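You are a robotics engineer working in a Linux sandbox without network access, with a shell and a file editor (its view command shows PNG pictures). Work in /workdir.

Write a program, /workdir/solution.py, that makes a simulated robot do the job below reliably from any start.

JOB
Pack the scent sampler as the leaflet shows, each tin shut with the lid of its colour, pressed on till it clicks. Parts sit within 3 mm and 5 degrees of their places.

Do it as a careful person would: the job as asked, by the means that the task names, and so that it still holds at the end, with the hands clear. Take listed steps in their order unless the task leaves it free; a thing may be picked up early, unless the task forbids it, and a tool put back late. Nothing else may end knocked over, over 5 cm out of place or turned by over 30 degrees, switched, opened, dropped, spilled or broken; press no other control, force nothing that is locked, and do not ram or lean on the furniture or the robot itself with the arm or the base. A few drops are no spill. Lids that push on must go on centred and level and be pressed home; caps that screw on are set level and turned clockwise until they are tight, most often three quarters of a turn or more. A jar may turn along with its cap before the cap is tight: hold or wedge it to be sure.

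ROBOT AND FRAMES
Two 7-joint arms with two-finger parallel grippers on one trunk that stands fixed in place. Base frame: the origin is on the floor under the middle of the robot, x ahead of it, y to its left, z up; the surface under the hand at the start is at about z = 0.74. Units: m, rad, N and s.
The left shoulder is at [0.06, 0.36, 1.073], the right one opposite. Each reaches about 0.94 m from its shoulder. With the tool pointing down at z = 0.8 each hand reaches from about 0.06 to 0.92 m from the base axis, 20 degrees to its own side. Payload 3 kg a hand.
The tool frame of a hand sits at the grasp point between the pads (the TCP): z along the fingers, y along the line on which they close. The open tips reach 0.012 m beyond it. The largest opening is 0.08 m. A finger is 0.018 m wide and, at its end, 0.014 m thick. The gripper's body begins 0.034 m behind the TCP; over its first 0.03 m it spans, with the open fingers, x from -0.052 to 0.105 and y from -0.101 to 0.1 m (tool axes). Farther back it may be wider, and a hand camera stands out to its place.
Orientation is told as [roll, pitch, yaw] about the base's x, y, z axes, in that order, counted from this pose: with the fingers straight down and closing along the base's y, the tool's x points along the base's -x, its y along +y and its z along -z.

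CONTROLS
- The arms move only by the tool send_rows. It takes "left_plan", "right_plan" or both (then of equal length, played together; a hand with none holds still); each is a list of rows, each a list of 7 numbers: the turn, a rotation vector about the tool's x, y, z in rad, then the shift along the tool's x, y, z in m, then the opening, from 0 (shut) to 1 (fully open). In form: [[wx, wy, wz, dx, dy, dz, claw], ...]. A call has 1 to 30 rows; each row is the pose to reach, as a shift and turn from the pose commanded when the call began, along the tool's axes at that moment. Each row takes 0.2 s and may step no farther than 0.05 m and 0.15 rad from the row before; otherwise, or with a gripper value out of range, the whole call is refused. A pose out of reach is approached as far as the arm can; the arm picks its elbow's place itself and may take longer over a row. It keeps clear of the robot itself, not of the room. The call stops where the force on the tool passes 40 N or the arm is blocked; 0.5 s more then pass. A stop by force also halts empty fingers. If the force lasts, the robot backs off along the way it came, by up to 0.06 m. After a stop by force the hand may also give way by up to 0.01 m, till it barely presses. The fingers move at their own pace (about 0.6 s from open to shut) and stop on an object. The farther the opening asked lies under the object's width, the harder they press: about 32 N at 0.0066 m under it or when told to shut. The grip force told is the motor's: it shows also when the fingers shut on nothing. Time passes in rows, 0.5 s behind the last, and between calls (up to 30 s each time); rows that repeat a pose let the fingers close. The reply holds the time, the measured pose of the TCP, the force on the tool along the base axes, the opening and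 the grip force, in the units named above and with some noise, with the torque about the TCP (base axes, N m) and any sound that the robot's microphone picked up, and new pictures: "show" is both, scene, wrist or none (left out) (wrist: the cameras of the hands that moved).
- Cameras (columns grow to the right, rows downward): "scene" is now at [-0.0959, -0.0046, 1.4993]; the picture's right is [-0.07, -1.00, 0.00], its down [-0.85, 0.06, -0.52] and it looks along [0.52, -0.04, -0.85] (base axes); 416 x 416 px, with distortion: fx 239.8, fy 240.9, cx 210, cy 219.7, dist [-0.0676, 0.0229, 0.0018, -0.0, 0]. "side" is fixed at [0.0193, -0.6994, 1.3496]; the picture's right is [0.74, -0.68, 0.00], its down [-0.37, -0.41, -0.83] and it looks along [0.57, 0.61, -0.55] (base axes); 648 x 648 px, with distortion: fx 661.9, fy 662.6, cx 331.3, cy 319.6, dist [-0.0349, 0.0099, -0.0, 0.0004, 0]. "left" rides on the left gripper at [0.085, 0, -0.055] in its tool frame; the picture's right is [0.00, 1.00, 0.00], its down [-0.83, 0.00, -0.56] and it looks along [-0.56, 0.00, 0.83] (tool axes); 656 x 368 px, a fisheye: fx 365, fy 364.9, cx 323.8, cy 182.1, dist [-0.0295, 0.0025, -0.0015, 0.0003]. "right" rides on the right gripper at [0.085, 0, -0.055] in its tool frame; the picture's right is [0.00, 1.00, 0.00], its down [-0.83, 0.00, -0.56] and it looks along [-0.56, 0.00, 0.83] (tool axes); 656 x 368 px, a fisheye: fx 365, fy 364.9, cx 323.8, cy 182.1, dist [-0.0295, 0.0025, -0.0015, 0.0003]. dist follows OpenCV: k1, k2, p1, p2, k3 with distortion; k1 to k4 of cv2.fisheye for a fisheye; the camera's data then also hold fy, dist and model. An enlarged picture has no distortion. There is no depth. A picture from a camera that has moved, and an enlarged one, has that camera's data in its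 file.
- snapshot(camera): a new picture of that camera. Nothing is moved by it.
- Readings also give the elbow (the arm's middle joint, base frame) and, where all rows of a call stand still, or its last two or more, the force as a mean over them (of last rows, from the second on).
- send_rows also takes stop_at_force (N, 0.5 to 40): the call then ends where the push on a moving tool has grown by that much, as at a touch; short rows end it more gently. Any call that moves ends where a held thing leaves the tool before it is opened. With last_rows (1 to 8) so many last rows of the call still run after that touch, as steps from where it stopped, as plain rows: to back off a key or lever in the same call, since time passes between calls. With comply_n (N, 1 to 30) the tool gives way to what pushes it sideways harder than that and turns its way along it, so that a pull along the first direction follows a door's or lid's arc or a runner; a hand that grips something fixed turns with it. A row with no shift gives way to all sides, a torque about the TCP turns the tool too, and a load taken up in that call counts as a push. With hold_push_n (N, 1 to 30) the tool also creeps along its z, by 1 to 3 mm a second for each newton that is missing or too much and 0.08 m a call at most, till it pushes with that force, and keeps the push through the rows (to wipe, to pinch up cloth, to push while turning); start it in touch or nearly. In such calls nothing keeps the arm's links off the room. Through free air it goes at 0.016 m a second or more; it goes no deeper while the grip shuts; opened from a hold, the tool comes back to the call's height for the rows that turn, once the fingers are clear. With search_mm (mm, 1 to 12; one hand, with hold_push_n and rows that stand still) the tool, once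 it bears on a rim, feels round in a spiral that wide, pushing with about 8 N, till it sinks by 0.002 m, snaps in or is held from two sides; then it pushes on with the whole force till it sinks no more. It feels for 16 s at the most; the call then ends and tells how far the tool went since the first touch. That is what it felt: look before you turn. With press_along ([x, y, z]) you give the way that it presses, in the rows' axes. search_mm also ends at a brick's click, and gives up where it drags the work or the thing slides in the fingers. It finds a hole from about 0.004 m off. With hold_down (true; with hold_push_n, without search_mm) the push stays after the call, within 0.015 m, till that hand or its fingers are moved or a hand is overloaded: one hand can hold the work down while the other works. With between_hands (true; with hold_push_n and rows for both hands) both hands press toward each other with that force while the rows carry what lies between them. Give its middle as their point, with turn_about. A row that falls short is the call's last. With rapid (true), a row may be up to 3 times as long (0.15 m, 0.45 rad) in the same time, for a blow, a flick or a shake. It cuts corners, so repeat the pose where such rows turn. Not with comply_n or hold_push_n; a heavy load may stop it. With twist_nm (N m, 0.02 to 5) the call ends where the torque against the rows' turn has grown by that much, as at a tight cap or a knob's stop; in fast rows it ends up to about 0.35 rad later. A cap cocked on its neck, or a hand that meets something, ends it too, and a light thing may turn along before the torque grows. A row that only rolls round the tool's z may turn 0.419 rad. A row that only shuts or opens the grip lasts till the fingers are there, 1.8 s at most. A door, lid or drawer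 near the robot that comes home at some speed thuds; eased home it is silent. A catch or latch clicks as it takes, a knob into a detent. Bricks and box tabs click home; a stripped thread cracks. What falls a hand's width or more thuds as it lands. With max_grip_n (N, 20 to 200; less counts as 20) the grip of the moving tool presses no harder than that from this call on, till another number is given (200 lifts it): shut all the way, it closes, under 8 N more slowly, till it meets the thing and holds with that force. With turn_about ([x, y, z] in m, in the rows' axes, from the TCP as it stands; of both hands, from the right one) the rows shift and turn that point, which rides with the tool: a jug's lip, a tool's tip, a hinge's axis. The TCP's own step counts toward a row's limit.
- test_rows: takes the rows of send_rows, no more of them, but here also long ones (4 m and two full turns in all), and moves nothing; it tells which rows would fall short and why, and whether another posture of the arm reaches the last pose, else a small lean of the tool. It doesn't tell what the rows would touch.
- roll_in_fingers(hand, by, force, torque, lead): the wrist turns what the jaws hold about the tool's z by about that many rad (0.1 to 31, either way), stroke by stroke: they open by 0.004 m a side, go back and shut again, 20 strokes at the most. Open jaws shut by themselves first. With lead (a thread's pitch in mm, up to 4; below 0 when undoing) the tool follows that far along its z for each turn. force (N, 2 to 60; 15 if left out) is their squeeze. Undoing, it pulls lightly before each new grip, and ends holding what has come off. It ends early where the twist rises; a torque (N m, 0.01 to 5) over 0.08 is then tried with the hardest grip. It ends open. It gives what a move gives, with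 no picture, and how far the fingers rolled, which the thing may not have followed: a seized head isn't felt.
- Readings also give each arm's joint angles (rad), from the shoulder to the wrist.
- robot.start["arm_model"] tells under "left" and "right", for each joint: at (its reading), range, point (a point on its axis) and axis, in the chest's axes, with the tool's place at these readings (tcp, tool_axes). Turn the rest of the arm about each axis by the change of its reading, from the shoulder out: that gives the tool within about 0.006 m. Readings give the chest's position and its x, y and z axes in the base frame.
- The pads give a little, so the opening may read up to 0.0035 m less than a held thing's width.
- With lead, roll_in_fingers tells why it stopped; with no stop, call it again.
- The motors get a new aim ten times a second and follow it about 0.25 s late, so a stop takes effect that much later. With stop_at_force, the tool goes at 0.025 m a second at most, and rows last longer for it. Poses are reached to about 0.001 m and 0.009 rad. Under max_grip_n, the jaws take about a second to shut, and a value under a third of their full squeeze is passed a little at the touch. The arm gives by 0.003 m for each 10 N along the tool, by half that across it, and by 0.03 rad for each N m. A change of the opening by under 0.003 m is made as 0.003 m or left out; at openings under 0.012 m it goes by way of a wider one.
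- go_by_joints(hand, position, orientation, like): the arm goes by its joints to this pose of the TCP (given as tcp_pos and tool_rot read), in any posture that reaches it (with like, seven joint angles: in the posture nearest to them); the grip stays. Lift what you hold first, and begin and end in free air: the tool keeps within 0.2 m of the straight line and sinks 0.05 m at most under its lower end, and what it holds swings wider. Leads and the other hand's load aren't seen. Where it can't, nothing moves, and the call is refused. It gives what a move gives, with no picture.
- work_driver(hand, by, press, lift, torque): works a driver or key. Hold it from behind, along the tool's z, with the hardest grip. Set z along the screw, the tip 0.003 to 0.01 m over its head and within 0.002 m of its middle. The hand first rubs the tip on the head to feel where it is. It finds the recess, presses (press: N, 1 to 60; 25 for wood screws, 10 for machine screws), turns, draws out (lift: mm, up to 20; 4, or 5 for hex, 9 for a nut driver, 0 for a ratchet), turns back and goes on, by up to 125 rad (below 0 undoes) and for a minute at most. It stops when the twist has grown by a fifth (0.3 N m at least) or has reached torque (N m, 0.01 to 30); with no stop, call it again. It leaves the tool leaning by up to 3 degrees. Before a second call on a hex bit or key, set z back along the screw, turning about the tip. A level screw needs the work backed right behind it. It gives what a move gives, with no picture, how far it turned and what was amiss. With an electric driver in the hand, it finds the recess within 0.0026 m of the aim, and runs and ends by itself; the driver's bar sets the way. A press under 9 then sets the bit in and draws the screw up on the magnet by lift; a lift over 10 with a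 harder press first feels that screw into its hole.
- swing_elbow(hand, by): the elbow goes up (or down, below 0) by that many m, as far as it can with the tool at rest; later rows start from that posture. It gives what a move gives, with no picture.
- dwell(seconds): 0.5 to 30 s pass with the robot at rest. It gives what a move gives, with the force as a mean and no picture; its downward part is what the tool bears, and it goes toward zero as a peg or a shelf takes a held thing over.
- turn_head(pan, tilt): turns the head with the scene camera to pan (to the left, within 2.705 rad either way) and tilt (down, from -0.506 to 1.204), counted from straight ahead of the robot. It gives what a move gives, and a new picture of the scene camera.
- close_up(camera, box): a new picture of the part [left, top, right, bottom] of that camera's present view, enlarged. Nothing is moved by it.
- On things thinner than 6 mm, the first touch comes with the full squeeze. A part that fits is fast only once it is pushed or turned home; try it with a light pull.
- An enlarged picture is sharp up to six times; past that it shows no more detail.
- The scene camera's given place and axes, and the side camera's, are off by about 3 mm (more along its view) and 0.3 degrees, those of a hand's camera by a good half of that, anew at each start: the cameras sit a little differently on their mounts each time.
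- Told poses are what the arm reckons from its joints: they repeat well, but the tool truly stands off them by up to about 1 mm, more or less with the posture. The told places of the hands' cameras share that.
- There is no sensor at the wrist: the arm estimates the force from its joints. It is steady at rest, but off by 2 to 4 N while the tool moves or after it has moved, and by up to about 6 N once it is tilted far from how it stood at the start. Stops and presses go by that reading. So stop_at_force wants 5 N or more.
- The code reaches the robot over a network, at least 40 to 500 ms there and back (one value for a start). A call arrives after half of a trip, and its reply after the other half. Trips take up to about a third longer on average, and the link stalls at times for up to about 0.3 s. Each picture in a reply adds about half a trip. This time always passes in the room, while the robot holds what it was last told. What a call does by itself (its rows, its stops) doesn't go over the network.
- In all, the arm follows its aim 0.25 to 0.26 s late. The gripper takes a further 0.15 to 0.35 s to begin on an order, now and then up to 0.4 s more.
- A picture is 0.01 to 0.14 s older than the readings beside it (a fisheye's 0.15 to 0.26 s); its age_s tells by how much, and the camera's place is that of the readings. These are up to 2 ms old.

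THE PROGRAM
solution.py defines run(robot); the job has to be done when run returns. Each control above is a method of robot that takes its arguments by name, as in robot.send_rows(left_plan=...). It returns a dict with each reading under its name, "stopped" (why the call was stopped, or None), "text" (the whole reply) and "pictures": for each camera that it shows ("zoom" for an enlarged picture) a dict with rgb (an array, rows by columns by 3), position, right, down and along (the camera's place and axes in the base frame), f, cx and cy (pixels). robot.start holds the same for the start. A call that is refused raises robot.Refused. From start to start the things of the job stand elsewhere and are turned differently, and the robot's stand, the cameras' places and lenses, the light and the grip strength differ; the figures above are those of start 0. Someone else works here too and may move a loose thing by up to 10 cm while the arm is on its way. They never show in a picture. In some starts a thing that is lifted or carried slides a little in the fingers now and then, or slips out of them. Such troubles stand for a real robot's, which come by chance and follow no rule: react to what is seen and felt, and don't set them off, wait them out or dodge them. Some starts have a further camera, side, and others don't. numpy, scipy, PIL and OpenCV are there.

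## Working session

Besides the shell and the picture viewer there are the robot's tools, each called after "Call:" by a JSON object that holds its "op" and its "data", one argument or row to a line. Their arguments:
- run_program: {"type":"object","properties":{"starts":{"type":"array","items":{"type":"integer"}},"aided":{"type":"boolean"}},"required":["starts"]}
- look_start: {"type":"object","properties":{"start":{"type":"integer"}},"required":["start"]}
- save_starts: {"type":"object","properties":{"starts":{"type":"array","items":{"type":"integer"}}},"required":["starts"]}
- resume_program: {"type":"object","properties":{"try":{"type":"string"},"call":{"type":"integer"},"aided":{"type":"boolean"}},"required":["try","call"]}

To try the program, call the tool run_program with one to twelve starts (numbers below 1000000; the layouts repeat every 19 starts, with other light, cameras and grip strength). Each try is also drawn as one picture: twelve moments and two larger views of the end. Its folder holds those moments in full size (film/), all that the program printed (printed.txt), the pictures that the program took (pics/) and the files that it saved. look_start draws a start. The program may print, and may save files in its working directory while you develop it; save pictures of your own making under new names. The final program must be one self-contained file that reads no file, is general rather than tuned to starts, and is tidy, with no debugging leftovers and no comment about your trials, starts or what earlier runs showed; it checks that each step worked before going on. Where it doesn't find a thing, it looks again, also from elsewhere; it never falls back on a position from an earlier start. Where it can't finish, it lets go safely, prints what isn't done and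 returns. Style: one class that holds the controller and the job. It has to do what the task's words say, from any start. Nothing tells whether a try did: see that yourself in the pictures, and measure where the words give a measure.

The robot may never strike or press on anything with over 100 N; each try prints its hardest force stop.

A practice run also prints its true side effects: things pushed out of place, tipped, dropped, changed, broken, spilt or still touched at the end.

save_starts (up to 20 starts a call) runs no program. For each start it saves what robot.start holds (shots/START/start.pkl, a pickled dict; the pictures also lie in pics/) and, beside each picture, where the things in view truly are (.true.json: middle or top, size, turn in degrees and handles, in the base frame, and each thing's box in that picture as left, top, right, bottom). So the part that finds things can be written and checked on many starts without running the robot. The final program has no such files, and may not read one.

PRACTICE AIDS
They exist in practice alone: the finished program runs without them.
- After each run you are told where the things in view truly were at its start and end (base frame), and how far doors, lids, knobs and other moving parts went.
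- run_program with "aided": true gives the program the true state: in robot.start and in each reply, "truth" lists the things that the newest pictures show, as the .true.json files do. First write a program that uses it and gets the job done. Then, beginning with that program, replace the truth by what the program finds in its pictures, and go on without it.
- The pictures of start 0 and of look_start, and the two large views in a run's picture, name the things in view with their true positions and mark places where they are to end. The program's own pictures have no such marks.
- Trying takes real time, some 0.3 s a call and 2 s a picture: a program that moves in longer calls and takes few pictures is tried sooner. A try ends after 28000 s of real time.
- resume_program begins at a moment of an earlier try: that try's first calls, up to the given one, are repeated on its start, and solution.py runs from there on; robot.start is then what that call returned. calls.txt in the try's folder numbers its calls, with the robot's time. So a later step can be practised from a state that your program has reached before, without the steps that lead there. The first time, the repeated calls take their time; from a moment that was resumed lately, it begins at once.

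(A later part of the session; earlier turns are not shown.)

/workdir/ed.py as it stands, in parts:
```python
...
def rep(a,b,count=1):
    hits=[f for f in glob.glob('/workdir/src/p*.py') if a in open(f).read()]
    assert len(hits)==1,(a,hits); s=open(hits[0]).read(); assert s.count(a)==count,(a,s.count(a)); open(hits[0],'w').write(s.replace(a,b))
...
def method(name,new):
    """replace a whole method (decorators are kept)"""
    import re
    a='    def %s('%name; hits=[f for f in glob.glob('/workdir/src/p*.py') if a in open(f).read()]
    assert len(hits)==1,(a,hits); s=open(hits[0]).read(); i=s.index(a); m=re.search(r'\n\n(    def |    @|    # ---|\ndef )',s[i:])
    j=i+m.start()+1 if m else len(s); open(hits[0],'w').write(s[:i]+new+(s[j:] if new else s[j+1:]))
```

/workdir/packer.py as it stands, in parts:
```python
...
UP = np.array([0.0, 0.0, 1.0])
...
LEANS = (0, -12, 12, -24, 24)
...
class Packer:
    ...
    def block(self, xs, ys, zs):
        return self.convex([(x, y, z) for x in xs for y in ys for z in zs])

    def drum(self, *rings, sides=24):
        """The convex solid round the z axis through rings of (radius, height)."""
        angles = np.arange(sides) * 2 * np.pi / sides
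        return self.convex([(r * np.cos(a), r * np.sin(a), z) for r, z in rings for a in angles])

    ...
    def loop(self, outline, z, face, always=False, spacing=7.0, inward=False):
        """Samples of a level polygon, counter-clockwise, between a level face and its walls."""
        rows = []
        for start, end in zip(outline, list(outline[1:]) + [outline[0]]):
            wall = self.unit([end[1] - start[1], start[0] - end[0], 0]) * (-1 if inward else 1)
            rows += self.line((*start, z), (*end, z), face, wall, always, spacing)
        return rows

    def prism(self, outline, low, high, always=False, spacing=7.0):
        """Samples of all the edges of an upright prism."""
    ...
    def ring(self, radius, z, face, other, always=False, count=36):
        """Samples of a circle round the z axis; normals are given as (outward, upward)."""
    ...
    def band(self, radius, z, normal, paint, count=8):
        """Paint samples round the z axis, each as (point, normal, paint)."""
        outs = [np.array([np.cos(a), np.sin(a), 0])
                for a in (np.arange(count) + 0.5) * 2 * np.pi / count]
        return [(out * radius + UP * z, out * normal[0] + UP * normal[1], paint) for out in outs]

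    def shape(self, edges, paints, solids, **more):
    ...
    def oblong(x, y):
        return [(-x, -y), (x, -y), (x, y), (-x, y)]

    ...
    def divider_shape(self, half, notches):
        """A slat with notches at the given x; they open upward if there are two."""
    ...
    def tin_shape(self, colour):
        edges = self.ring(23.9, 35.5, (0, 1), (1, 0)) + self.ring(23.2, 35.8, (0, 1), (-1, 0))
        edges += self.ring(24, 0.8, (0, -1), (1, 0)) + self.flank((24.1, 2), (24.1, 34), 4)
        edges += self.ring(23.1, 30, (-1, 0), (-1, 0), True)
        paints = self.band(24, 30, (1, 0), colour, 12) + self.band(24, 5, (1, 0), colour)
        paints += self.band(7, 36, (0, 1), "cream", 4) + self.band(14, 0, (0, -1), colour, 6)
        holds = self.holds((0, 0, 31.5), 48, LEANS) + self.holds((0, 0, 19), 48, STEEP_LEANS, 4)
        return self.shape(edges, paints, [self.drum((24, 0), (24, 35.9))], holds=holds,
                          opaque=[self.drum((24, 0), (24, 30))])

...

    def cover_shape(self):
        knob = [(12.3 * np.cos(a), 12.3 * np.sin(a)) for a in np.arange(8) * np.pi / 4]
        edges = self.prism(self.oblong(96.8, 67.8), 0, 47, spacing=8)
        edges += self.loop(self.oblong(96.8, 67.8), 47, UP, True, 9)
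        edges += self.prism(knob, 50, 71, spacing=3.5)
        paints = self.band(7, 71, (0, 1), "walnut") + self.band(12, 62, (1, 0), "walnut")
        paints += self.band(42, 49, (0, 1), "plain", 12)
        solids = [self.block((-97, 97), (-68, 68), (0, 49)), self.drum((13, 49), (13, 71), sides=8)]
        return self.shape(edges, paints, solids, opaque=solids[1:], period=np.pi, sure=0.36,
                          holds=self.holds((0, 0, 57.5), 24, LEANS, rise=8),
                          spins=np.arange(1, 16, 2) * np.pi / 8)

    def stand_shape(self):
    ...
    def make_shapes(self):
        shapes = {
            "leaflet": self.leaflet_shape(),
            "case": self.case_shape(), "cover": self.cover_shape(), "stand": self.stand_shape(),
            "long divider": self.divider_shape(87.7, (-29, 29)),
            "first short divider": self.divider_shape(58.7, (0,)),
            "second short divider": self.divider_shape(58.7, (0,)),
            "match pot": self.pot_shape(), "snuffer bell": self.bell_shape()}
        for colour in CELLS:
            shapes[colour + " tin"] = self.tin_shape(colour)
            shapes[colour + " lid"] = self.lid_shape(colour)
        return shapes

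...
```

```bash
cd /workdir && cat src/p6_job.py
```

```text
    # ------------------------------------------------------------------ keeping track

    def place_of(self, name):
        return self.apply(self.poses[name], self.shapes[name].centre[None])[0]

    def outline_of(self, name):
        return self.apply(self.poses[name], self.shapes[name].corners)

    def update(self, name, pose):
        """Notes a thing's pose; what is packed on it goes along."""
        if name in self.poses:
            change = pose @ np.linalg.inv(self.poses[name])
            for other in self.packed:
                if PLAN[other][0] == name:
                    self.update(other, change @ self.poses[other])
        if not self.shapes[name].period and self.tilt(pose) > 0.12:
            across = self.unit(np.cross(UP, pose[:3, 2]) + [0, 1e-6, 0])
            pose = pose.copy()
            pose[:3, 0], pose[:3, 1] = np.cross(across, pose[:3, 2]), across
            self.labelled.discard(name)
        self.poses[name] = pose

    def may_overlap(self, name):
        """The things that may seem to share a thing's room: it fits on them, or they on it."""
        if name in ("case", "cover"):
            return [name, "case", "cover", *self.packed]
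        others = [name, "stand", "case", "cover", *self.lost]
        if name.endswith("divider"):
            return others + [other for other in self.packed if other.endswith("divider")]
        return others + [name.replace("lid", "tin"), name.replace("tin", "lid")] * (
            name.replace("lid", "tin") in self.packed)

    def is_taken(self, name, pose):
        """Whether a sighting of a thing at `pose` is really one of another known thing."""
        shape = self.shapes[name]
        if name.endswith("divider"):
            return any(abs(other[:3, 0] @ pose[:3, 0]) > 0.95 and np.abs(
                self.apply(np.linalg.inv(other) @ pose, shape.centre[None])[0] - shape.centre
            ).dot([10, 100, 30]) < 1.2 for other in (
                self.poses[key] for key in self.poses if key.endswith("divider") and key != name))
        inner = shape.centre + (shape.skin - shape.centre) * 0.6
        return self.clearance(pose[None], inner, self.may_overlap(name), -np.inf)[0] < -1.5 * MM

    def settled(self, name, pose, slack=7 * MM):
        """A pose set level on what the thing stands on if it is within `slack` of that."""
        heights = np.array([TABLE_TOP, BOARD_TOP, self.shapes[name].floor])
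        if name in PLAN and PLAN[name][0] in self.poses:
            goal = self.goal(name)[:3, 3]
            if np.linalg.norm(goal[:2] - pose[:2, 3]) < 0.008:
                heights = goal[2:]
        height = heights[np.argmin(np.abs(heights - pose[2, 3]))]
        if self.tilt(pose) > 12 * slack or abs(height - pose[2, 3]) > slack:
            return pose
        return self.frame((*pose[:2, 3], height), UP * self.yaw(pose))

    def seek(self, name, pictures, middle, span, ways=("upright", "leaning")):
        """The best sighting of a thing within `span` of `middle`, trying the ways in turn."""
        shape, best = self.shapes[name], Record(score=0.0)
        for way in ways:
            if best.score < shape.sure + 0.12:
                for sighting in self.sightings(name, pictures, middle, span, way):
                    sighting.score -= 0.06 * (way != "upright")
                    if sighting.score > best.score and not self.is_taken(name, sighting.pose):
                        best, sighting.pose = sighting, self.settled(name, sighting.pose)
        return best

    def refit(self, name, pose, pictures, doubt, *wider, axes=np.eye(3)):
        """Fits a thing near the pose expected, or within a `wider` doubt if that fits far better."""
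        shape, screens = self.shapes[name], self.screens(name)

        def rated(start, spread, window, handicap):
            fit = self.fit(shape, start, pictures, spread, screens, window, axes)
            fit.score = fit.edges * min(1, 0.7 + fit.paint) - handicap
            return fit

        best = rated(pose, doubt, 2 * MM, 0.0)
        for spread in wider:
            if best.score < 0.8:
                freedom = np.abs(np.kron(np.eye(2), axes)) @ spread / 2
                starts = [pose, *self.search(shape, pose[None], pictures, freedom, 2)]
                if shape.slides:
                    starts.append(self.slid(shape, best.pose, pictures))
                fits = [rated(start, spread, 3 * MM, 0.06) for start in starts]
                best = max([best] + [fit for fit in fits if fit.count > 0.8 * best.count],
                           key=lambda fit: fit.score)
        return best

    def follow(self, name, pictures, sure=None):
        """Measures a resting thing near its known pose. Returns whether it is there.

        Whether it leans or stands proud is judged only from pictures from different places.
        """
        shape, pose = self.shapes[name], self.settled(name, self.poses[name])
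        spin, swing = 0.02 if shape.period else 1e-6, min(0.15, 0.005 / shape.radius)
        doubts = [[2 * MM, 2 * MM, 0.6 * MM, 0.002, 0.002, spin],
                  [7 * MM, 7 * MM, 0.6 * MM, 0.002, 0.002, 3 * spin]]
        if name in PLAN and np.ptp([picture.position for picture in pictures], axis=0).max() > 0.02:
            doubts = doubts[:2 * int(self.tilt(pose) < 0.01)]
            doubts.append([5 * MM, 5 * MM, 5 * MM, swing, swing, 3 * spin])
        sighting = self.refit(name, pose, pictures, *np.array(doubts))
        found = sighting.score > (sure or shape.sure)
        if found:
            self.update(name, self.settled(name, sighting.pose, 3 * MM))
        return found

    def review(self, picture):
        """Looks whether the loose things in a picture are still where they were."""
        for name in [name for name in self.poses if name not in (*self.packed, *self.lost, "stand")]:
            shape, pose, screens = self.shapes[name], self.poses[name], self.screens(name)
            showing = self.showing(shape, pose[None], picture)[0].sum()
            if len(self.visible_edges(shape, pose, picture, screens)) < 0.7 * showing:
                continue
            there = self.fit(shape, pose, [picture], [3 * MM] * 3 + [0.01] * 3, screens, 3 * MM)
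            if there.score < 0.7 * shape.sure:
                sighting = self.seek(name, [picture], self.place_of(name)[:2], 0.13, ["upright"])
                if sighting.score > shape.sure + 0.05:
                    self.labelled.discard(name)
                    self.update(name, sighting.pose)
                elif there.score < 0.4 * shape.sure:
                    self.lost.add(name)

    def survey(self, names):
        """Looks over the whole table, from more places if need be, till the things are found."""
        pictures, self.lost = [], set(names)
        for rounds in SURVEY_VIEWS:
            for hand, side in zip(HANDS, (1, -1)):
                for x, y, z, ahead in rounds:
                    self.travel(hand, self.viewing([x, side * y - 0.06, z],
                                                   [ahead, side * y - 0.06, BOARD_TOP]), WIDEST_GAP)
                    pictures.append(self.glance(hand))
            for name in [name for name in names if name in self.lost]:
                middle, span = ((0.85, -0.1), (0.25, 0.35)) if name == "leaflet" else WORKING_AREA
                ways = ["upright", "leaning", "fallen"][:1 if name not in PLAN else 2 + (len(pictures) > 4)]
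                sighting = self.seek(name, pictures[-4:], middle, span, ways)
                if sighting.score > self.shapes[name].sure:
                    self.update(name, sighting.pose)
                    self.lost.discard(name)
            if not self.lost:
                return
        raise Trouble("not found: " + ", ".join(sorted(self.lost)))

    def look_at(self, point, distance, earlier=(), hands=HANDS, subject=()):
        hand, tool = self.vantage(point, distance, earlier, hands, subject)
        self.travel(hand, tool, WIDEST_GAP)
        return hand

    def locate(self, name):
        """Measures a thing from close by and from two sides; if it has gone, looks round for it."""
        for _ in range(3):
            if name not in self.lost:
                pictures = []
                for _ in range(2):
                    hand = self.look_at(self.place_of(name), 0.15 + self.shapes[name].radius,
                                        [picture.position for picture in pictures], subject=[name])
                    if not pictures:
                        self.review(self.glance(hand))
                    pictures.append(self.zoom(hand, self.outline_of(name)))
                if self.follow(name, pictures):
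                    return pictures
            self.look_round(name)
        raise Trouble(f"the {name} cannot be made out")

    def look_round(self, name):
        """Finds a thing that was moved or dropped near where it was last known."""
        middle, pictures = self.place_of(name) * [1, 1, 0] + UP * (BOARD_TOP + 0.02), []
        self.labelled.discard(name)
        self.packed.discard(name)
        del self.poses[name]
        for _ in range(3):
            hand = self.look_at(middle, 0.3, [picture.position for picture in pictures])
            pictures.append(self.zoom(hand, middle + 0.15 * np.array([[1, 1, 0], [-1, -1, 0], [1, -1, 0], [-1, 1, 0]])))
            self.review(pictures[-1])
            if len(pictures) > 1:
                ways = ["upright"] + ["leaning", "fallen"] * (name in PLAN)
                sighting = self.seek(name, pictures, middle[:2], 0.14, ways)
                if sighting.score > self.shapes[name].sure:
                    self.lost.discard(name)
                    return self.update(name, sighting.pose)
        return self.survey([name])

    def label_votes(self, name, picture):
        """For every third degree round a tin, whether its label (+) or its paint (-) shows."""
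        pose, angles = self.poses[name], np.radians(np.arange(0, 360, 3))
        outs = np.column_stack([np.cos(angles), np.sin(angles), 0 * angles])
        points = pose[:3, 3] + (outs * 24.1 + np.array([5, 29, 12, 14, 20, 22])[:, None, None] * UP) * MM
        columns, rows, inside = self.pixels(picture, points)
        tints = picture.tone[rows, columns] - picture.tone[rows, columns].mean(-1, keepdims=True)
        columns, rows, _ = self.pixels(picture, pose[:3, 3] + (outs * 9 + 33 * UP) * MM)
        wax = np.median(picture.tone[rows, columns], 0)
        paint = tints[:2].mean(0)
        contrast = wax - wax.mean() - paint
        share = np.median(((tints[2:] - paint) * contrast).sum(-1), 0) / ((contrast ** 2).sum(-1) + 0.01)
        shown = inside.all(0) & ((outs * self.unit(picture.position - points[3])).sum(1) > 0.17)
        shown &= ~self.hidden(picture.position, points[0], picture.screens + self.screens(name))
        return np.clip(4 * (share - 0.42), -1, 1) * shown

    def read_label(self, name, pictures):
        """Turns a tin's frame to its label, looking from more sides till the label is seen."""
        window = np.where(np.abs(self.wrap(np.arange(0, 360, 3), 360)) <= LABEL_HALF_ANGLE, 1.0, 0.0)
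        for _ in range(4):
            votes = sum(self.label_votes(name, picture) for picture in pictures)
            scores = np.array([np.roll(window, k) @ votes for k in range(len(votes))])
            likely = np.exp(1j * np.radians(3 * np.flatnonzero(scores > scores.max() - 1.5)))
            if abs(likely.mean()) > 0.997 and scores.max() > 3:
                self.labelled.add(name)
                self.poses[name] = self.frame(self.poses[name][:3, 3],
                                              UP * (np.angle(likely.mean()) + np.pi / 2))
                return
            hand = self.look_at(self.place_of(name), 0.18, [p.position for p in pictures], subject=[name])
            pictures.append(self.zoom(hand, self.outline_of(name)))
            if not self.follow(name, pictures[-1:]):
                raise Trouble(f"the {name} has moved")

    def calibrate(self, hand):
        """Finds how a hand's camera sits on its mount from where it sees the open fingers."""
        for attempt in range(4):
            if attempt or self.gap(hand) < 0.07:
                self.travel(hand, self.shifted(self.parks[hand], [0.05 * attempt, 0, 0]), WIDEST_GAP)
            picture, tool, pads = self.glance(hand), self.tool(hand), self.pads_shape(self.gap(hand))
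            picture.screens = []
            best = max((self.fit(pads, pose, [picture], [4 * MM] * 3 + [0.002] * 3, window=MM)
                        for pose in self.search(pads, tool[None], [picture], [3 * MM] * 3 + [0] * 3)),
                       key=lambda sighting: sighting.edges, default=Record(edges=0))
            if best.edges > 0.7:
                self.camera_errors[hand] = np.linalg.inv(best.pose) @ tool
                return
        raise Trouble(f"the {hand} camera does not show the fingers")

    # ------------------------------------------------------------------ handling

    def travel(self, hand, target, gap=None, settle=True):
        """Takes a hand up, across and down to `target`, with the other one out of the way."""
        if self.working not in (hand, None):
            other, self.working = self.working, None
            self.travel(other, self.parks[other], settle=False)
        self.working = hand
        points = [self.hand_points(max(self.gap(hand), gap or 0))[::4], self.hand.body_skin]
        carried = self.riders(self.held) if self.held else []
        points += [self.apply(self.in_hand(name), self.shapes[name].skin) for name in carried]
        way = self.crossing(hand, target, np.vstack(points), carried, 0.008 if carried else 0.02)
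        if way[-1][2, 3] - target[2, 3] > MM and not carried:
            way.append(target)
        self.carry(hand, *way[int(way[0][2, 3] - self.aims[hand][2, 3] < MM):], gap=gap, rests=int(settle))

    def in_hand(self, name):
        return np.linalg.inv(self.grasp) @ np.linalg.inv(self.poses[self.held]) @ self.poses[name]

    def carry(self, hand, *poses, touch=None, **options):
        """Moves a hand and what it holds. With `touch` (N), returns whether it met something."""
        if touch:
            options.update(stop_at_force=touch, pace=options.get("pace", 5 * MM))
        stopped = self.move(hand, *poses, **options)
        if self.held:
            name = self.held
            for other, pose in [(other, self.in_hand(other)) for other in self.riders(name)]:
                self.poses[other] = self.tool(hand) @ pose
            if "left the tool" in (stopped or "") or self.gap(hand) < max(self.width - 6 * MM, MM):
                self.held = None
                self.lost.add(name)
                raise Trouble(f"the {name} slipped out")
        if stopped and not touch:
            raise Trouble(stopped)
        return bool(stopped)

    def opening(self, width, room):
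        return min(WIDEST_GAP, width + LEAST_SPARE + 2 * np.clip(room - 1.5 * MM, 2 * MM, 5 * MM))

    def pick(self, name, move):
        """Grips a thing after a last look from just above it."""
        hand, grasp = move.hand, np.linalg.inv(self.poses[name]) @ move.pick
        way = self.unit(UP - move.pick[:3, 1] * move.pick[2, 1])
        rise = self.outline_of(name)[:, 2].max() + 0.034 - move.pick[2, 3]
        self.travel(hand, self.shifted(move.pick, way * rise), self.opening(move.width, move.room))
        sighting = self.refit(name, self.poses[name], [self.zoom(hand, self.outline_of(name))],
                              [MM, MM, 0.3 * MM, 0.002, 0.002, 0.005])
        if sighting.score < self.shapes[name].sure - 0.1:
            raise Trouble(f"the {name} is no longer there")
        self.poses[name] = self.settled(name, sighting.pose, 3 * MM)
        tool = self.poses[name] @ grasp
        self.carry(hand, self.shifted(tool, way * (rise - 0.006)), tool, touch=8)
        if np.linalg.norm(self.tool(hand)[:3, 3] - tool[:3, 3]) > 3 * MM:
            raise Trouble(f"the fingers met something beside the {name}")
        self.move(hand, gap=0.0)
        if not max(move.width - 4.5 * MM, MM) < self.gap(hand) < move.width + 3 * MM:
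            self.move(hand, gap=self.opening(move.width, move.room))
            raise Trouble(f"the fingers did not close on the {name}")
        miss = np.linalg.inv(tool) @ self.tool(hand)
        self.grasp = grasp @ self.frame(miss[:3, 3] * [1, 0, 1], (0, miss[0, 2], 0))
        self.held, self.width, self.source = name, move.width, self.poses[name]
        self.carry(hand, self.shifted(self.aims[hand], way * 0.012), pace=0.008)

    def weigh_up(self, hand, pictures):
        """Measures how the held thing sits in the fingers."""
        name, tool = self.held, self.tool(hand)
        shape = self.shapes[name]
        swing = min(0.25, 0.01 / shape.radius)
        spin = 0.008 if shape.period else 1e-6
        sighting = self.refit(name, self.poses[name], pictures, [1.5 * MM, 0.7 * MM, 0.3 * MM, 0.002, 0.003, spin],
                              np.array([6 * MM, MM, 6 * MM, 0.01, swing, spin]), axes=tool[:3, :3])
        if sighting.score < shape.sure - 0.1:
            raise Trouble(f"the {name} cannot be made out in the fingers")
        sunk = self.poses[name][2, 3] - sighting.pose[2, 3]
        self.poses[name] = self.shifted(sighting.pose, UP * sunk * (abs(sunk) < 2.5 * MM))
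        self.grasp = np.linalg.inv(self.poses[name]) @ tool

    def align(self, hand, seat):
        """Brings the held thing over its place, `seat` in the frame of what it goes on.

        Returns the tool pose that puts it there.
        """
        name = self.held
        base = PLAN[name][0]
        for _ in range(5):
            over = self.shifted(self.poses[base] @ seat @ self.grasp, UP * LOOKING_HEIGHT)
            if not self.solve(hand, self.shifted(over, -UP * LOOKING_HEIGHT)[None])[1][0]:
                break
            self.travel(hand, over)
            pictures = [self.glance(hand), self.zoom(hand, np.vstack(
                [self.outline_of(name), self.apply(self.poses[base] @ seat, self.shapes[name].corners)]))]
            self.weigh_up(hand, pictures[1:])
            if not self.follow_case(pictures, base):
                self.find_case_again(hand)
                continue
            tool = self.poses[base] @ seat @ self.grasp
            if (np.linalg.norm(tool[:2, 3] - over[:2, 3]) < 5 * MM
                    and np.linalg.norm(self.turn_between(tool, over)) < 0.05):
                return tool
        raise Trouble(f"the {name} cannot be lined up with its place")

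    def follow_case(self, pictures, name="case"):
        """Measures the case, and then a thing in it. Returns whether both are there."""
        return self.follow("case", pictures, 0.4) and (name == "case" or self.follow(name, pictures))

    def find_case_again(self, hand):
        """Finds the case from higher up, with a thing still in hand."""
        self.carry(hand, self.shifted(self.aims[hand], UP * max(0.02, 0.93 - self.aims[hand][2, 3])), rests=1)
        pictures = [self.glance(hand), self.zoom(hand, self.outline_of("case"))]
        sighting = self.seek("case", pictures, self.place_of("case")[:2], 0.13, ["upright"])
        if sighting.score < self.shapes["case"].sure - 0.05:
            raise Trouble("the case is not where it was")
        self.update("case", sighting.pose)

    def set_down(self, hand, tool):
        """Lowers the held thing till it rests, near `tool`. Returns how far short it stopped."""
        hover = self.shifted(tool, UP * self.shapes[self.held].hover)
        if self.aims[hand][2, 3] < hover[2, 3] or not self.carry(
                hand, self.shifted(tool, UP * (self.aims[hand][2, 3] - tool[2, 3] - 0.01)), hover, touch=8, rests=1):
            aim = self.nudged(self.aims[hand], (tool - self.tool(hand))[:3, 3],
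                              self.turn_between(self.tool(hand), tool), np.zeros(3))
            self.carry(hand, self.shifted(aim, UP * (self.aims[hand][2, 3] - aim[2, 3] - 2 * MM)),
                       self.shifted(aim, -2.5 * MM * UP), touch=6, pace=3 * MM)
        return self.tool(hand)[2, 3] - tool[2, 3]

    def release(self, hand, room):
        """Opens the fingers and draws them up."""
        self.held = None
        self.move(hand, gap=self.opening(self.width, room))
        self.carry(hand, self.shifted(self.aims[hand], UP * 0.045), pace=0.015)

    def transfer(self, name):
        """Moves a thing to its place, or a step nearer."""
        move = self.route(name)
        end = move.drop @ np.linalg.inv(move.pick) @ self.poses[name]
        seat = np.linalg.inv(self.poses[PLAN[name][0]]) @ end
        self.pick(name, move)
        hand = move.hand
        if not move.final:
            self.travel(hand, self.shifted(end @ self.grasp, UP * 0.04))
            self.weigh_up(hand, [self.zoom(hand, self.outline_of(name))])
            self.set_down(hand, end @ self.grasp)
            self.release(hand, move.drop_room)
            self.update(name, self.frame(end[:3, 3] * [1, 1, 0] + UP * BOARD_TOP, UP * self.yaw(end)))
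            return
        for _ in range(4):
            tool = self.align(hand, seat)
            if self.set_down(hand, tool) < self.shapes[name].proud:
                self.release(hand, move.drop_room)
                return
            self.carry(hand, self.shifted(self.aims[hand], UP * 0.03), pace=0.01)
        raise Trouble(f"the {name} does not go into its place")

    def press(self, name):
        """Presses a lid home with the shut fingers. Returns whether it clicked."""
        top = self.apply(self.poses[name], np.array([[0, 0, self.shapes[name].height]]))[0]
        turns = self.frame(turn=np.arange(12)[:, None] * np.pi / 6 * UP)
        tools = np.concatenate([self.frame(top) @ turns @ hold.grasp
                                for hold in self.holds((0, 0, 0), 0, LEANS, 12, 9)])
        cost = np.where(self.clearance(self.shifted(tools, -0.01 * UP), self.hand.body_skin) > 0.008, 0, np.inf)
        costs = np.array([cost + self.awkwardness(hand, tools) + (hand != self.working) + 0.3 * np.arccos(
            np.clip(tools[:, :3, 0] @ self.aims[hand][:3, 0], -1, 1)) for hand in HANDS])
        which, best = np.unravel_index(np.argmin(costs), costs.shape)
        hand, tool = HANDS[which], tools[best]
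        self.travel(hand, self.shifted(tool, UP * 0.025), 0.0, settle=False)
        self.carry(hand, self.shifted(tool, -0.004 * UP), touch=6, pace=3 * MM)
        heard = self.readings["text"]
        inward = self.unit((self.shoulders[hand] - top) * [1, 1, 0])
        along = self.unit(PRESS_SLANT * inward - UP) @ tool[:3, :3]
        for force in (18, 26, 30):
            if "snap" not in heard and "click" not in heard:
                self.move(hand, rests=8, hold_push_n=force, press_along=along.tolist())
                heard += self.readings["text"]
        eased = self.shifted(self.aims[hand], -0.012 * tool[:3, :3] @ along)
        self.move(hand, eased, pace=3 * MM)
        self.move(hand, self.shifted(eased, UP * 0.06), gap=WIDEST_GAP, rests=1)
        return "snap" in heard or "click" in heard

    def let_go(self):
        """Puts down what is held, on a free spot, and raises the hand."""
        hand, name = self.working, self.held
        if name:
            level = self.frame(turn=UP * self.yaw(self.poses[name]))
            spots = [self.shifted(level, spot[:3, 3]) for spot in self.free_spots(name, [self.place_of(name)])]
            for spot in [self.source] * int(self.tilt(self.source) < 0.05) + spots:
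                tool = spot @ self.grasp
                points = np.vstack([self.hand_points(self.width + 0.014), self.hand.body_skin])
                if self.solve(hand, tool[None])[1][0] and self.clearance(tool[None], points, [name])[0] > MM:
                    self.travel(hand, self.shifted(tool, UP * 0.04))
                    self.set_down(hand, tool)
                    break
            self.release(hand, 0.004)
        elif hand:
            self.move(hand, self.shifted(self.aims[hand], UP * max(0.01, 0.88 - self.aims[hand][2, 3])), pace=0.02)

    # ------------------------------------------------------------------ the job

    def misfit(self, name):
        """How far a thing lies from its place: sideways, in height and in angle."""
        shape = self.shapes[name]
        offset = np.linalg.inv(self.goal(name)) @ self.poses[name]
        turn = self.wrap(self.yaw(offset), shape.period) if shape.period else 0.0
        return np.linalg.norm(offset[:2, 3]), abs(offset[2, 3]), max(abs(turn), self.tilt(offset))

    def is_in_place(self, name):
        sideways, height, angle = self.misfit(name)
        return sideways < 2 * MM and height < 3 * MM and angle < 0.05

    def install(self, name):
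        """Brings one part to its place and makes sure of it, starting afresh after any trouble."""
        for _ in range(12):
            try:
                pictures = self.locate(name)
                if self.misfit(name)[0] < 0.03:
                    self.follow_case(pictures)
                for other in sorted(self.lost):
                    self.look_round(other)
                if not self.is_in_place(name):
                    if name.endswith("tin") and name not in self.labelled and self.tilt(self.poses[name]) < 0.12:
                        self.read_label(name, pictures)
                    self.transfer(name)
                    continue
                if name.endswith("lid") and not self.press(name):
                    raise Trouble(f"the {name} did not click")
                self.packed.add(name)
                return
            except (Trouble, self.robot.Refused) as trouble:
                print(f"Trying again: {trouble}")
                self.let_go()
        raise Trouble(f"the {name} could not be put in its place")

    def pack(self):
        for hand in HANDS:
            self.calibrate(hand)
        self.survey(["leaflet", "case", *PLAN])
        rack = [self.poses[name] for name in PLAN if name.endswith("divider")]
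        self.poses["stand"] = self.frame(np.mean(rack, 0)[:3, 3] * [1, 1, 0] + UP * BOARD_TOP,
                                         UP * self.yaw(rack[0]))
        self.board_outline = ConvexHull(np.vstack(
            [self.outline_of(name) if name in ("stand", "case") else self.place_of(name)[None]
             for name, pose in self.poses.items() if name != "leaflet" and self.tilt(pose) < 0.03])[:, :2]).equations
        for name in PLAN:
            self.install(name)

    def work(self):
        try:
            self.pack()
        except (Trouble, self.robot.Refused) as trouble:
            print(f"Stopped: {trouble}. Not done: "
                  + ", ".join(name for name in PLAN if name not in self.packed))
        self.let_go()
        self.travel(self.working, self.parks[self.working])


def run(robot):
    Packer(robot).work()
```

```bash
cd /workdir && cat src/log.py build.py ed.py dev.py sh.py tr.py t11.py t5.py
```

```text
def _hook():
    import functools, pickle, time
    f=open('log.txt','w',buffering=1); depth=[0]; T={}; calls=[0]
    np.set_printoptions(precision=1,suppress=True,linewidth=200)
    def log(*a): print('%3d'%calls[0]+' '*depth[0],*a,file=f)
    NM={'case':'sampler case','cover':'case cover','first short divider':'short divider','second short divider':'short divider','leaflet':'sampler leaflet'}
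    def err(P,name,pose):
        ts=T.get(NM.get(name,name)); c=P.apply(pose,P.shapes[name].centre[None])[0]
        s='%s y%.1f t%.1f'%(c*1000,np.degrees(P.yaw(pose)),np.degrees(P.tilt(pose)))
        if ts:
            t=min(ts,key=lambda t:np.linalg.norm(c-t['centre']))
            s+=' |err %s y%.0f t%d'%((c-t['centre'])*1000,P.wrap(np.degrees(P.yaw(pose))-t['yaw'],np.degrees(P.shapes[name].period or 2*np.pi)),t['tilt'])
        return s
    def wrap(name,before=None,after=None):
        old=getattr(Packer,name)
        @functools.wraps(old)
        def new(P,*a,**k):
            if before: log(name,before(P,*a,**k)); depth[0]+=1
            try: r=old(P,*a,**k)
            except Exception as e:
                if before and not getattr(e,'seen',0): log('!!',name,repr(e)[:200]); e.seen=1
                raise
            finally:
                if before: depth[0]-=1
            if after:
                s=after(P,r,*a,**k)
                if s: log(name,s)
            return r
        setattr(Packer,name,new)
    def called(P,r,control,**k):
        calls[0]+=1; new={}
        for t in r.get('truth') or []: new.setdefault(t['name'],[]).append(t)
        T.update(new)
        if control in('snapshot','close_up'):
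            pickle.dump(dict(poses=P.poses,shifts=P.camera_errors,T=T,held=P.held,grasp=P.grasp,packed=P.packed,readings={k:v for k,v in P.readings.items() if k.startswith(('left_','right_'))},pic={k:{a:b for a,b in v.items() if a!='rgb'} for k,v in r['pictures'].items()}),open('st%03d.pkl'%calls[0],'wb'))
            return
        ex=[l for l in r['text'].split('\n') if not l.startswith(('t:','left','right','chest','head','stopped'))]
        if (r.get('stopped') and 'as was asked' not in r['stopped']) or ex or 'hold_push_n' in k:
            h=P.working; return '%s %s F%s %s'%((r.get('stopped') or '').replace('the force on the tool changed by as much as was asked','F').split('; the commanded')[0][:150],np.array(r[h+'_tcp_pos'])*1000,np.array(r[h+'_ft_force']),ex)
    wrap('call',None,called)
    first=lambda P,*a,**k:a[0] if a else ''
    for n in('install','look_round','survey','calibrate','press','let_go','find_case_again',): wrap(n,first)
    for n in('hand_over','turn_over','bring_case_nearer','inspect'):
        if hasattr(Packer,n): wrap(n,first)
    wrap('calibrate',None,lambda P,r,h:'%s'%(P.camera_errors[h][:3,3]*1000))
    wrap('refit',None,lambda P,r,n,*a,**k:'%s e%.2f p%.2f n%d %s'%(n,r.edges,r.paint,r.count,err(P,n,r.pose)))
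    wrap('seek',None,lambda P,r,n,*a,**k:'%s s%.2f %s'%(n,r.score,err(P,n,r.pose) if r.score else ''))
    wrap('read_label',None,lambda P,r,n,*a:'%s %s'%(n in P.labelled,err(P,n,P.poses[n])))
    wrap('route',None,lambda P,r,n:'%s final=%s cost %.1f pick %s lean %.0f yaw %.0f drop %s lean %.0f yaw %.0f room %.1f %.1f'%(r.hand,r.final,r.cost,r.pick[:3,3]*1000,180-np.degrees(P.tilt(r.pick)),np.degrees(P.yaw(r.pick@TOOL_DOWN)),r.drop[:3,3]*1000,180-np.degrees(P.tilt(r.drop)),np.degrees(P.yaw(r.drop@TOOL_DOWN)),r.room*1000,r.drop_room*1000))
    wrap('set_down',None,lambda P,r,h,t:'short by %.1f off %s turn %s'%(r*1000,(P.tool(h)-t)[:2,3]*1000,np.degrees(P.turn_between(t,P.tool(h)))))
    wrap('pick',None,lambda P,r,n,m:'gap %.1f'%(P.gap(m.hand)*1000))
    wrap('press',None,lambda P,r,n:str(r))
    wrap('is_in_place',None,lambda P,r,n:'%s %s'%(r,np.array(P.misfit(n))*1000) if P.misfit(n)[0]<0.03 else None)
    def end(P,r):
        pickle.dump(dict(poses=P.poses,packed=P.packed),open('end.pkl','wb')); return 't %.0f cpu %.0f'%(P.readings['t'],time.process_time())
    wrap('work',None,end)
    return log,wrap,T
_log,_wrap,_T=_hook()
import sys,glob
src=''.join(open(f).read() for f in sorted(glob.glob('/workdir/src/p*.py')))
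open('/workdir/packer.py','w').write(src)
if len(sys.argv)>1:
    open('/workdir/solution.py','w').write(src+(open('/workdir/src/'+sys.argv[1]+'.py').read() if sys.argv[1]!='final' else ''))
import glob
def rep(a,b,count=1):
    hits=[f for f in glob.glob('/workdir/src/p*.py') if a in open(f).read()]
    assert len(hits)==1,(a,hits); s=open(hits[0]).read(); assert s.count(a)==count,(a,s.count(a)); open(hits[0],'w').write(s.replace(a,b))
def span(a,b,new):
    """replace from the start of text a up to the start of text b (or end of file if b is None)"""
    hits=[f for f in glob.glob('/workdir/src/p*.py') if a in open(f).read()]
    assert len(hits)==1,(a,hits); s=open(hits[0]).read(); i=s.index(a); j=s.index(b,i+1) if b else len(s); open(hits[0],'w').write(s[:i]+new+s[j:])
def method(name,new):
    """replace a whole method (decorators are kept)"""
    import re
    a='    def %s('%name; hits=[f for f in glob.glob('/workdir/src/p*.py') if a in open(f).read()]
    assert len(hits)==1,(a,hits); s=open(hits[0]).read(); i=s.index(a); m=re.search(r'\n\n(    def |    @|    # ---|\ndef )',s[i:])
    j=i+m.start()+1 if m else len(s); open(hits[0],'w').write(s[:i]+new+(s[j:] if new else s[j+1:]))
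import json,cv2,numpy as np,glob
from mont import mont
def load(path):
    path=path[:-4] if path.endswith('.png') else path
    p=json.load(open(path+'.json'))
    for k in('position','right','down','along','dist'):
        if k in p: p[k]=np.array(p[k],float)
    p['rgb']=cv2.imread(path+'.png')[:,:,::-1].copy()
    return p
def proj(p,X):
    d=np.asarray(X,float)-p['position']; x,y,z=d@p['right'],d@p['down'],d@p['along']
    fy=p.get('fy',p['f'])
    if p.get('model')=='fisheye':
        r=np.hypot(x,y)+1e-12; th=np.arctan2(r,z); k=p['dist']
        td=th*(1+k[0]*th**2+k[1]*th**4+k[2]*th**6+k[3]*th**8)
        a,b=td*x/r,td*y/r
    else:
        a,b=x/z,y/z
        if p.get('model')=='radial':
            k=p['dist'];r2=a*a+b*b;s=1+k[0]*r2+k[1]*r2**2+k[4]*r2**3
            a,b=a*s+2*k[2]*a*b+k[3]*(r2+2*a*a),b*s+k[2]*(r2+2*b*b)+2*k[3]*a*b
    return np.stack([p['cx']+p['f']*a,p['cy']+fy*b],-1)
def ortho(p,O,U,V,ur,vr,res,grid=0.01,gain=1.0):
    us=np.arange(ur[0],ur[1],res);vs=np.arange(vr[0],vr[1],res)
    X=np.array(O)+us[None,:,None]*np.array(U)+vs[:,None,None]*np.array(V)
    m=proj(p,X).astype(np.float32)
    im=cv2.remap(p['rgb'],m[...,0],m[...,1],cv2.INTER_CUBIC)[:,:,::-1].copy()
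    if gain!=1: im=(255*(im/255.)**(1/gain)).astype(np.uint8)
    if grid:
        for u in np.arange(np.ceil(ur[0]/grid),ur[1]/grid)*grid:
            x=int(round((u-ur[0])/res));cv2.line(im,(x,0),(x,8),(0,255,255),1);cv2.putText(im,'%d'%round(u*1000),(x-8,20),0,0.35,(0,255,255),1)
        for v in np.arange(np.ceil(vr[0]/grid),vr[1]/grid)*grid:
            y=int(round((v-vr[0])/res));cv2.line(im,(0,y),(8,y),(0,255,255),1);cv2.putText(im,'%d'%round(v*1000),(10,y+4),0,0.35,(0,255,255),1)
    return im
import pickle
from scipy.spatial.transform import Rotation as Rot
def truth(s):
    T={}
    for f in sorted(glob.glob(f'shots/{s}/pics/*.true.json')):
        for t in json.load(open(f))['things']: T[(t['name'],tuple(t['centre']))]=t
    return list(T.values())
def tpose(t):
    a=np.radians(t['yaw']); M=np.eye(4); M[:3,:3]=Rot.from_rotvec([0,0,a]).as_matrix(); M[:3,3]=t['centre']; M[2,3]-=t['size'][2]/2
    if t['name']=='sampler case': M[:3,3]+=M[:3,1]*0.008
    return M
def mk():
    import packer
    P=packer.Packer.__new__(packer.Packer); P.random=np.random.default_rng(0); P.shapes=P.make_shapes(); return P
def draw(P,pic,items,scale=1,gain=1.3):
    im=(255*(pic.rgb[:,:,::-1]/255.)**(1/gain)).astype(np.uint8); im=cv2.resize(im,None,fx=scale,fy=scale,interpolation=cv2.INTER_CUBIC)
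    for it in items:
        sh,pose=it[:2]; ch=P.visible_edges(sh,pose,pic,it[2] if len(it)>2 else [])
        for u,v in P.project(pic,P.apply(pose,sh.points[ch].astype(float))):
            cv2.circle(im,(int(((u+.5)*scale-.5)*16),int(((v+.5)*scale-.5)*16)),18,(255,255,0),-1,cv2.LINE_AA,4)
    return im
from types import SimpleNamespace as NS
def mk(s=0):
    import packer
    return packer.Packer(NS(start=pickle.load(open(f'shots/{s}/start.pkl','rb'))))
def state(run,call):
    """Packer + picture as they were at a picture call of a logged run"""
    import packer
    s=pickle.load(open(f'runs/{run}/st%03d.pkl'%call,'rb')); P=mk(int(run.split('start')[1])%19)
    P.poses,P.camera_errors,P.held,P.grasp,P.packed,P.T=s['poses'],s['shifts'],s['held'],s['grasp'],s['packed'],s['T']; P.readings={**P.readings,**s['readings']}
    P.camera_errors={h:(e if e.ndim==2 else padcal(run,h)) for h,e in P.camera_errors.items()}
    (cam,meta),=s['pic'].items()
    sts=sorted(glob.glob(f'runs/{run}/st*.pkl')); fs=[f for f in sorted(glob.glob(f'runs/{run}/pics/*.png'),key=lambda f:int(f.split('/')[-1].split('_')[0])) if '/000_' not in f]
    f=fs[sts.index(f'runs/{run}/st%03d.pkl'%call)]; raw=dict(meta,rgb=cv2.imread(f)[:,:,::-1].copy())
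    hand=min(('left','right'),key=lambda h:np.linalg.norm(P.tool(h)[:3,3]-raw['position'])); P.working=hand
    return P,P.taken_by(hand,raw)
def calls(run): return [int(f.split('st')[-1][:-4]) for f in sorted(glob.glob(f'runs/{run}/st*.pkl'))]
def marks(P,pic,sh,pose,scr=(),scale=1,gain=1.3,im=None):
    """samples coloured by clarity: green good, red bad"""
    if im is None: im=cv2.resize((255*(pic.rgb[:,:,::-1]/255.)**(1/gain)).astype(np.uint8),None,fx=scale,fy=scale,interpolation=cv2.INTER_CUBIC)
    ch=P.visible_edges(sh,pose,pic,scr); c=P.edge_offsets(sh,pose,pic,ch,0.00045)[2]
    for (u,v),k in zip(P.project(pic,P.apply(pose,sh.points[ch].astype(float))),c):
        cv2.circle(im,(int(((u+.5)*scale-.5)*16),int(((v+.5)*scale-.5)*16)),24,(0,int(255*k),int(255*(1-k))),-1,cv2.LINE_AA,4)
    return im

_pc={}
def padcal(run,h):
    if (run,h) not in _pc:
        _pc[run,h]=np.eye(4); o=[k for k in('left','right') if k!=h][0]; had=(run,o) in _pc; _pc.setdefault((run,o),np.eye(4))
        P,pic=state(run,calls(run)[0 if h=='left' else 2]); P.glance=lambda h:pic; P.calibrate(h); _pc[run,h]=P.camera_errors[h]
        if not had: del _pc[run,o]
    return _pc[run,h]
"""sh.py run scale call:name[,name] ...  -> v/a.png with the fitted outlines (as followed / weighed up)"""
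from dev import *
import sys
run=sys.argv[1]; ims=[]
for a in sys.argv[3:]:
    c,ns=a.split(':'); P,pic=state(run,int(c)); items=[]
    for n in filter(None,ns.split(',')):
        n=[k for k in P.shapes if k[:2]+k.split()[-1][0]==n][0]
        ok=P.weigh_up(P.working,[pic]) if n==P.held else P.follow(n,[pic])
        items.append((P.shapes[n],P.poses[n],P.screens(n))); print(c,n,ok,np.round(P.place_of(n)*1000,1),round(np.degrees(P.tilt(P.poses[n])),1))
    im=draw(P,pic,items); cv2.putText(im,c,(5,20),0,0.7,(0,255,255),2); ims.append(im)
mont(ims,'v/a.png',min(len(ims),3 if float(sys.argv[2])<0.9 else 2),scale=float(sys.argv[2]))
"""tr.py run name... : truth changes over the calls"""
from dev import *
import sys
run=sys.argv[1]; last={}
for c in calls(run):
    T=pickle.load(open(f'runs/{run}/st%03d.pkl'%c,'rb'))['T']
    for n in T:
        if any(k in n for k in sys.argv[2:]):
            v=[(*[round(x*1000) for x in t['centre']],round(t['yaw']),t['tilt']) for t in T[n]]
            if last.get(n,(0,0))[1]!=v: last[n]=(last.get(n,('',))[0]+' %d:%s'%(c,str(v).replace(' ','').strip('[]')),v)
for n in last: print(n,last[n][0])
from dev import *
import sys,packer
rng=np.random.default_rng(1)
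for run in sys.argv[1:]:
  seen=set()
  for c in calls(run):
    s=pickle.load(open(f'runs/{run}/st%03d.pkl'%c,'rb'))
    if 'zoom' not in s['pic'] or not s['held'] or s['held'] in seen or s['held'][:3] in('ora','gre'): continue
    seen.add(s['held']); P,pic=state(run,c); n=P.held; sh=P.shapes[n]; h=P.working; t=P.tool(h)
    last=[]; old=P.refit
    def rf(*a,**k): r=old(*a,**k); last.append(r); return r
    P.refit=rf; p0=P.poses[n]; P.weigh_up(h,[pic]); ref=last[-1].pose; o=['%.2f'%last[-1].score,str(np.round((ref-p0)[:3,3]*1000,1))]
    for dx,dz,pitch in((2,0,0),(0,3,0),(-5,0,0),(0,8,0),(0,0,3),(0,0,-8),(3,4,12),(0,0,-20)):
        P.poses[n]=t@P.frame(np.array([dx,0,-dz])*.001,[0,np.radians(pitch),0])@np.linalg.inv(t)@ref
        try:
            P.weigh_up(h,[pic]); e=np.abs(P.apply(last[-1].pose,sh.corners)-P.apply(ref,sh.corners)); e=e.max() if sh.period else max(np.abs((last[-1].pose-ref)[:3,3]).max(),np.linalg.norm(np.cross(last[-1].pose[:3,2],ref[:3,2]))*0.025); o.append('%.1f/%.0f'%(e*1000,last[-1].score*100))
        except packer.Trouble: o.append('T')
    print(c,n[:12],*o,flush=True)
from dev import *
import time,sys,packer
from scipy.spatial import ConvexHull
NM={'sampler case':'case','case cover':'cover'}
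def world(s):
    P=mk(s); k=0
    for t in truth(s):
        n=NM.get(t['name'],t['name'])
        if n=='short divider': n=['first','second'][min(k,1)]+' short divider'; k+=1
        if n in packer.PLAN or n=='case':
            M=tpose(t)
            if t['tilt']>10: M=P.nudged(M,np.zeros(3),[0,np.radians(t['tilt']),0],P.shapes[n].centre)
            P.update(n,M)
    pics=[P.develop(P.robot.start['pictures'][h],P.screens_of_hands()) for h in('left','right')]
    P.poses['leaflet']=P.sightings('leaflet',pics,(0.82,-0.1),(0.25,0.3))[0].pose
    rack=[P.poses[n] for n in P.poses if n.endswith('divider')]
    P.poses['stand']=P.frame(np.mean(rack,0)[:3,3]*[1,1,0]+[0,0,.752],[0,0,P.yaw(rack[0])])
    P.board_outline=ConvexHull(np.vstack([P.outline_of(n) if n in('stand','case') else P.place_of(n)[None] for n,p in P.poses.items() if n!='leaflet' and P.tilt(p)<0.03])[:,:2]).equations
    return P
if __name__=='__main__':
  for s in map(int,sys.argv[1:]):
    P=world(s); out=[]; t0=time.time()
    for n in packer.PLAN:
        if n not in P.poses: out.append('(%s?)'%n); continue
        w=n[:2]+n.split()[-1][0]+':'
        for it in range(3):
            if n.endswith('tin') and P.tilt(P.poses[n])<0.12: P.labelled.add(n)
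            try: m=P.route(n)
            except packer.Trouble as e: w+='FAIL '+str(e)[:7]; P.poses[n]=P.goal(n); break
            P.working=m.hand; lean=max(np.degrees(np.pi-P.tilt(m.pick)),np.degrees(np.pi-P.tilt(m.drop)))
            w+=m.hand[0].upper()+('%d'%lean if lean>3 else '')
            P.poses[n]=m.drop@np.linalg.inv(m.pick)@P.poses[n]
            if m.final: break
        P.packed.add(n); out.append(w)
    print(s,'%.0fs'%(time.time()-t0),' '.join(out),flush=True)
```

```bash
cd /workdir && cat > e1.py <<'EOF'
from ed import *
method('cover_shape','''    def cover_shape(self):
        knob = [(12.1 * np.cos(a), 12.1 * np.sin(a)) for a in np.arange(8) * np.pi / 4]
        edges = self.prism(self.oblong(96.8, 67.8), 0, 46.2, spacing=8)
        edges += self.loop(self.oblong(96.8, 67.8), 46.2, UP, True, 9)
        edges += self.prism(knob, 49, 70.5, spacing=2.2)
        paints = self.band(7, 71, (0, 1), "walnut") + self.band(12, 62, (1, 0), "walnut")
        paints += self.band(42, 49, (0, 1), "plain", 12)
        solids = [self.block((-97, 97), (-68, 68), (0, 49)), self.drum((13, 49), (13, 71), sides=8)]
        return self.shape(edges, paints, solids, opaque=[self.drum((12.1, 49), (12.1, 70.5), sides=8)],
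                          holds=self.holds((0, 0, 57.5), 24, LEANS, rise=8),
                          spins=np.arange(1, 16, 2) * np.pi / 8, period=np.pi, sure=0.36)
''')
rep('self.ring(23.9, 35.5, (0, 1), (1, 0)) + self.ring(23.2, 35.8, (0, 1), (-1, 0))','self.ring(23.9, 35.2, (0, 1), (1, 0)) + self.ring(23.2, 35.5, (0, 1), (-1, 0))')
rep('self.ring(23.1, 30, (-1, 0), (-1, 0), True)','self.ring(23.1, 29.6, (-1, 0), (-1, 0), True)')
rep('opaque=[self.drum((24, 0), (24, 30))]','opaque=[self.drum((24, 0), (24, 29.6))]')
rep('self.divider_shape(87.7,','self.divider_shape(87.6,')
rep('self.divider_shape(58.7,','self.divider_shape(58.6,',2)
EOF
python e1.py && python build.py && ls runs && timeout 500 python t11.py 014_start26
```

```text
002_start0
003_start0
004_start0
005_start0
006_start1
007_start7
008_start102
008_start121
008_start26
008_start45
008_start64
008_start83
009_start19
009_start20
009_start21
009_start22
009_start23
009_start24
009_start25
009_start26
009_start27
009_start28
010_start21
011_start26
012_start26
013_start26
014_start26
015_start20
015_start21
015_start22
015_start25
50 long divider 0.88 [ 1.6 -1.  -0.2] 0.1/88 3.2/85 0.3/82 6.4/80 0.2/82 14.4/80 27.1/82 0.3/82
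72 first short  0.86 [-1.7 -0.9 -0.2] 0.0/86 2.9/84 0.4/81 5.5/77 0.3/81 0.3/81 1.6/81 5.5/76
100 second short 0.86 [-2.1 -0.5 -0.1] 0.0/86 3.0/85 1.7/81 1.0/81 1.2/81 0.6/81 2.5/80 4.5/74
124 purple tin 0.90 [-1.1 -0.8 -0.9] 0.2/92 0.4/86 0.3/92 6.9/56 0.4/86 0.4/86 0.4/86 4.5/53
193 pink tin 0.84 [ 0.1 -0.1 -0.7] 0.2/86 0.5/81 0.4/87 0.5/81 0.5/81 0.5/81 0.5/81 0.9/74
215 purple lid 0.85 [-1.   0.5 -1. ] 0.5/91 0.8/85 0.6/91 0.8/84 1.3/82 0.8/86 0.8/86 3.6/59
305 pink lid 0.86 [-0.5  0.9 -1. ] 0.4/90 0.8/84 0.5/90 0.8/85 1.3/80 0.8/85 0.7/85 2.0/61
331 match pot 0.85 [-0.6  0.7 -0.5] 0.2/87 0.9/82 0.4/87 0.9/74 0.8/82 0.9/82 0.8/82 0.8/81
352 snuffer bell 0.81 [ 1.1 -0.1  0. ] 0.1/87 0.2/81 0.1/87 0.1/81 1.3/82 0.0/81 0.1/81 8.8/48
378 cover 0.54 [3.4 1.  0.1] 0.6/58 0.1/54 5.3/58 17.0/54 0.2/54 12.4/51 25.6/45 52.1/37
```

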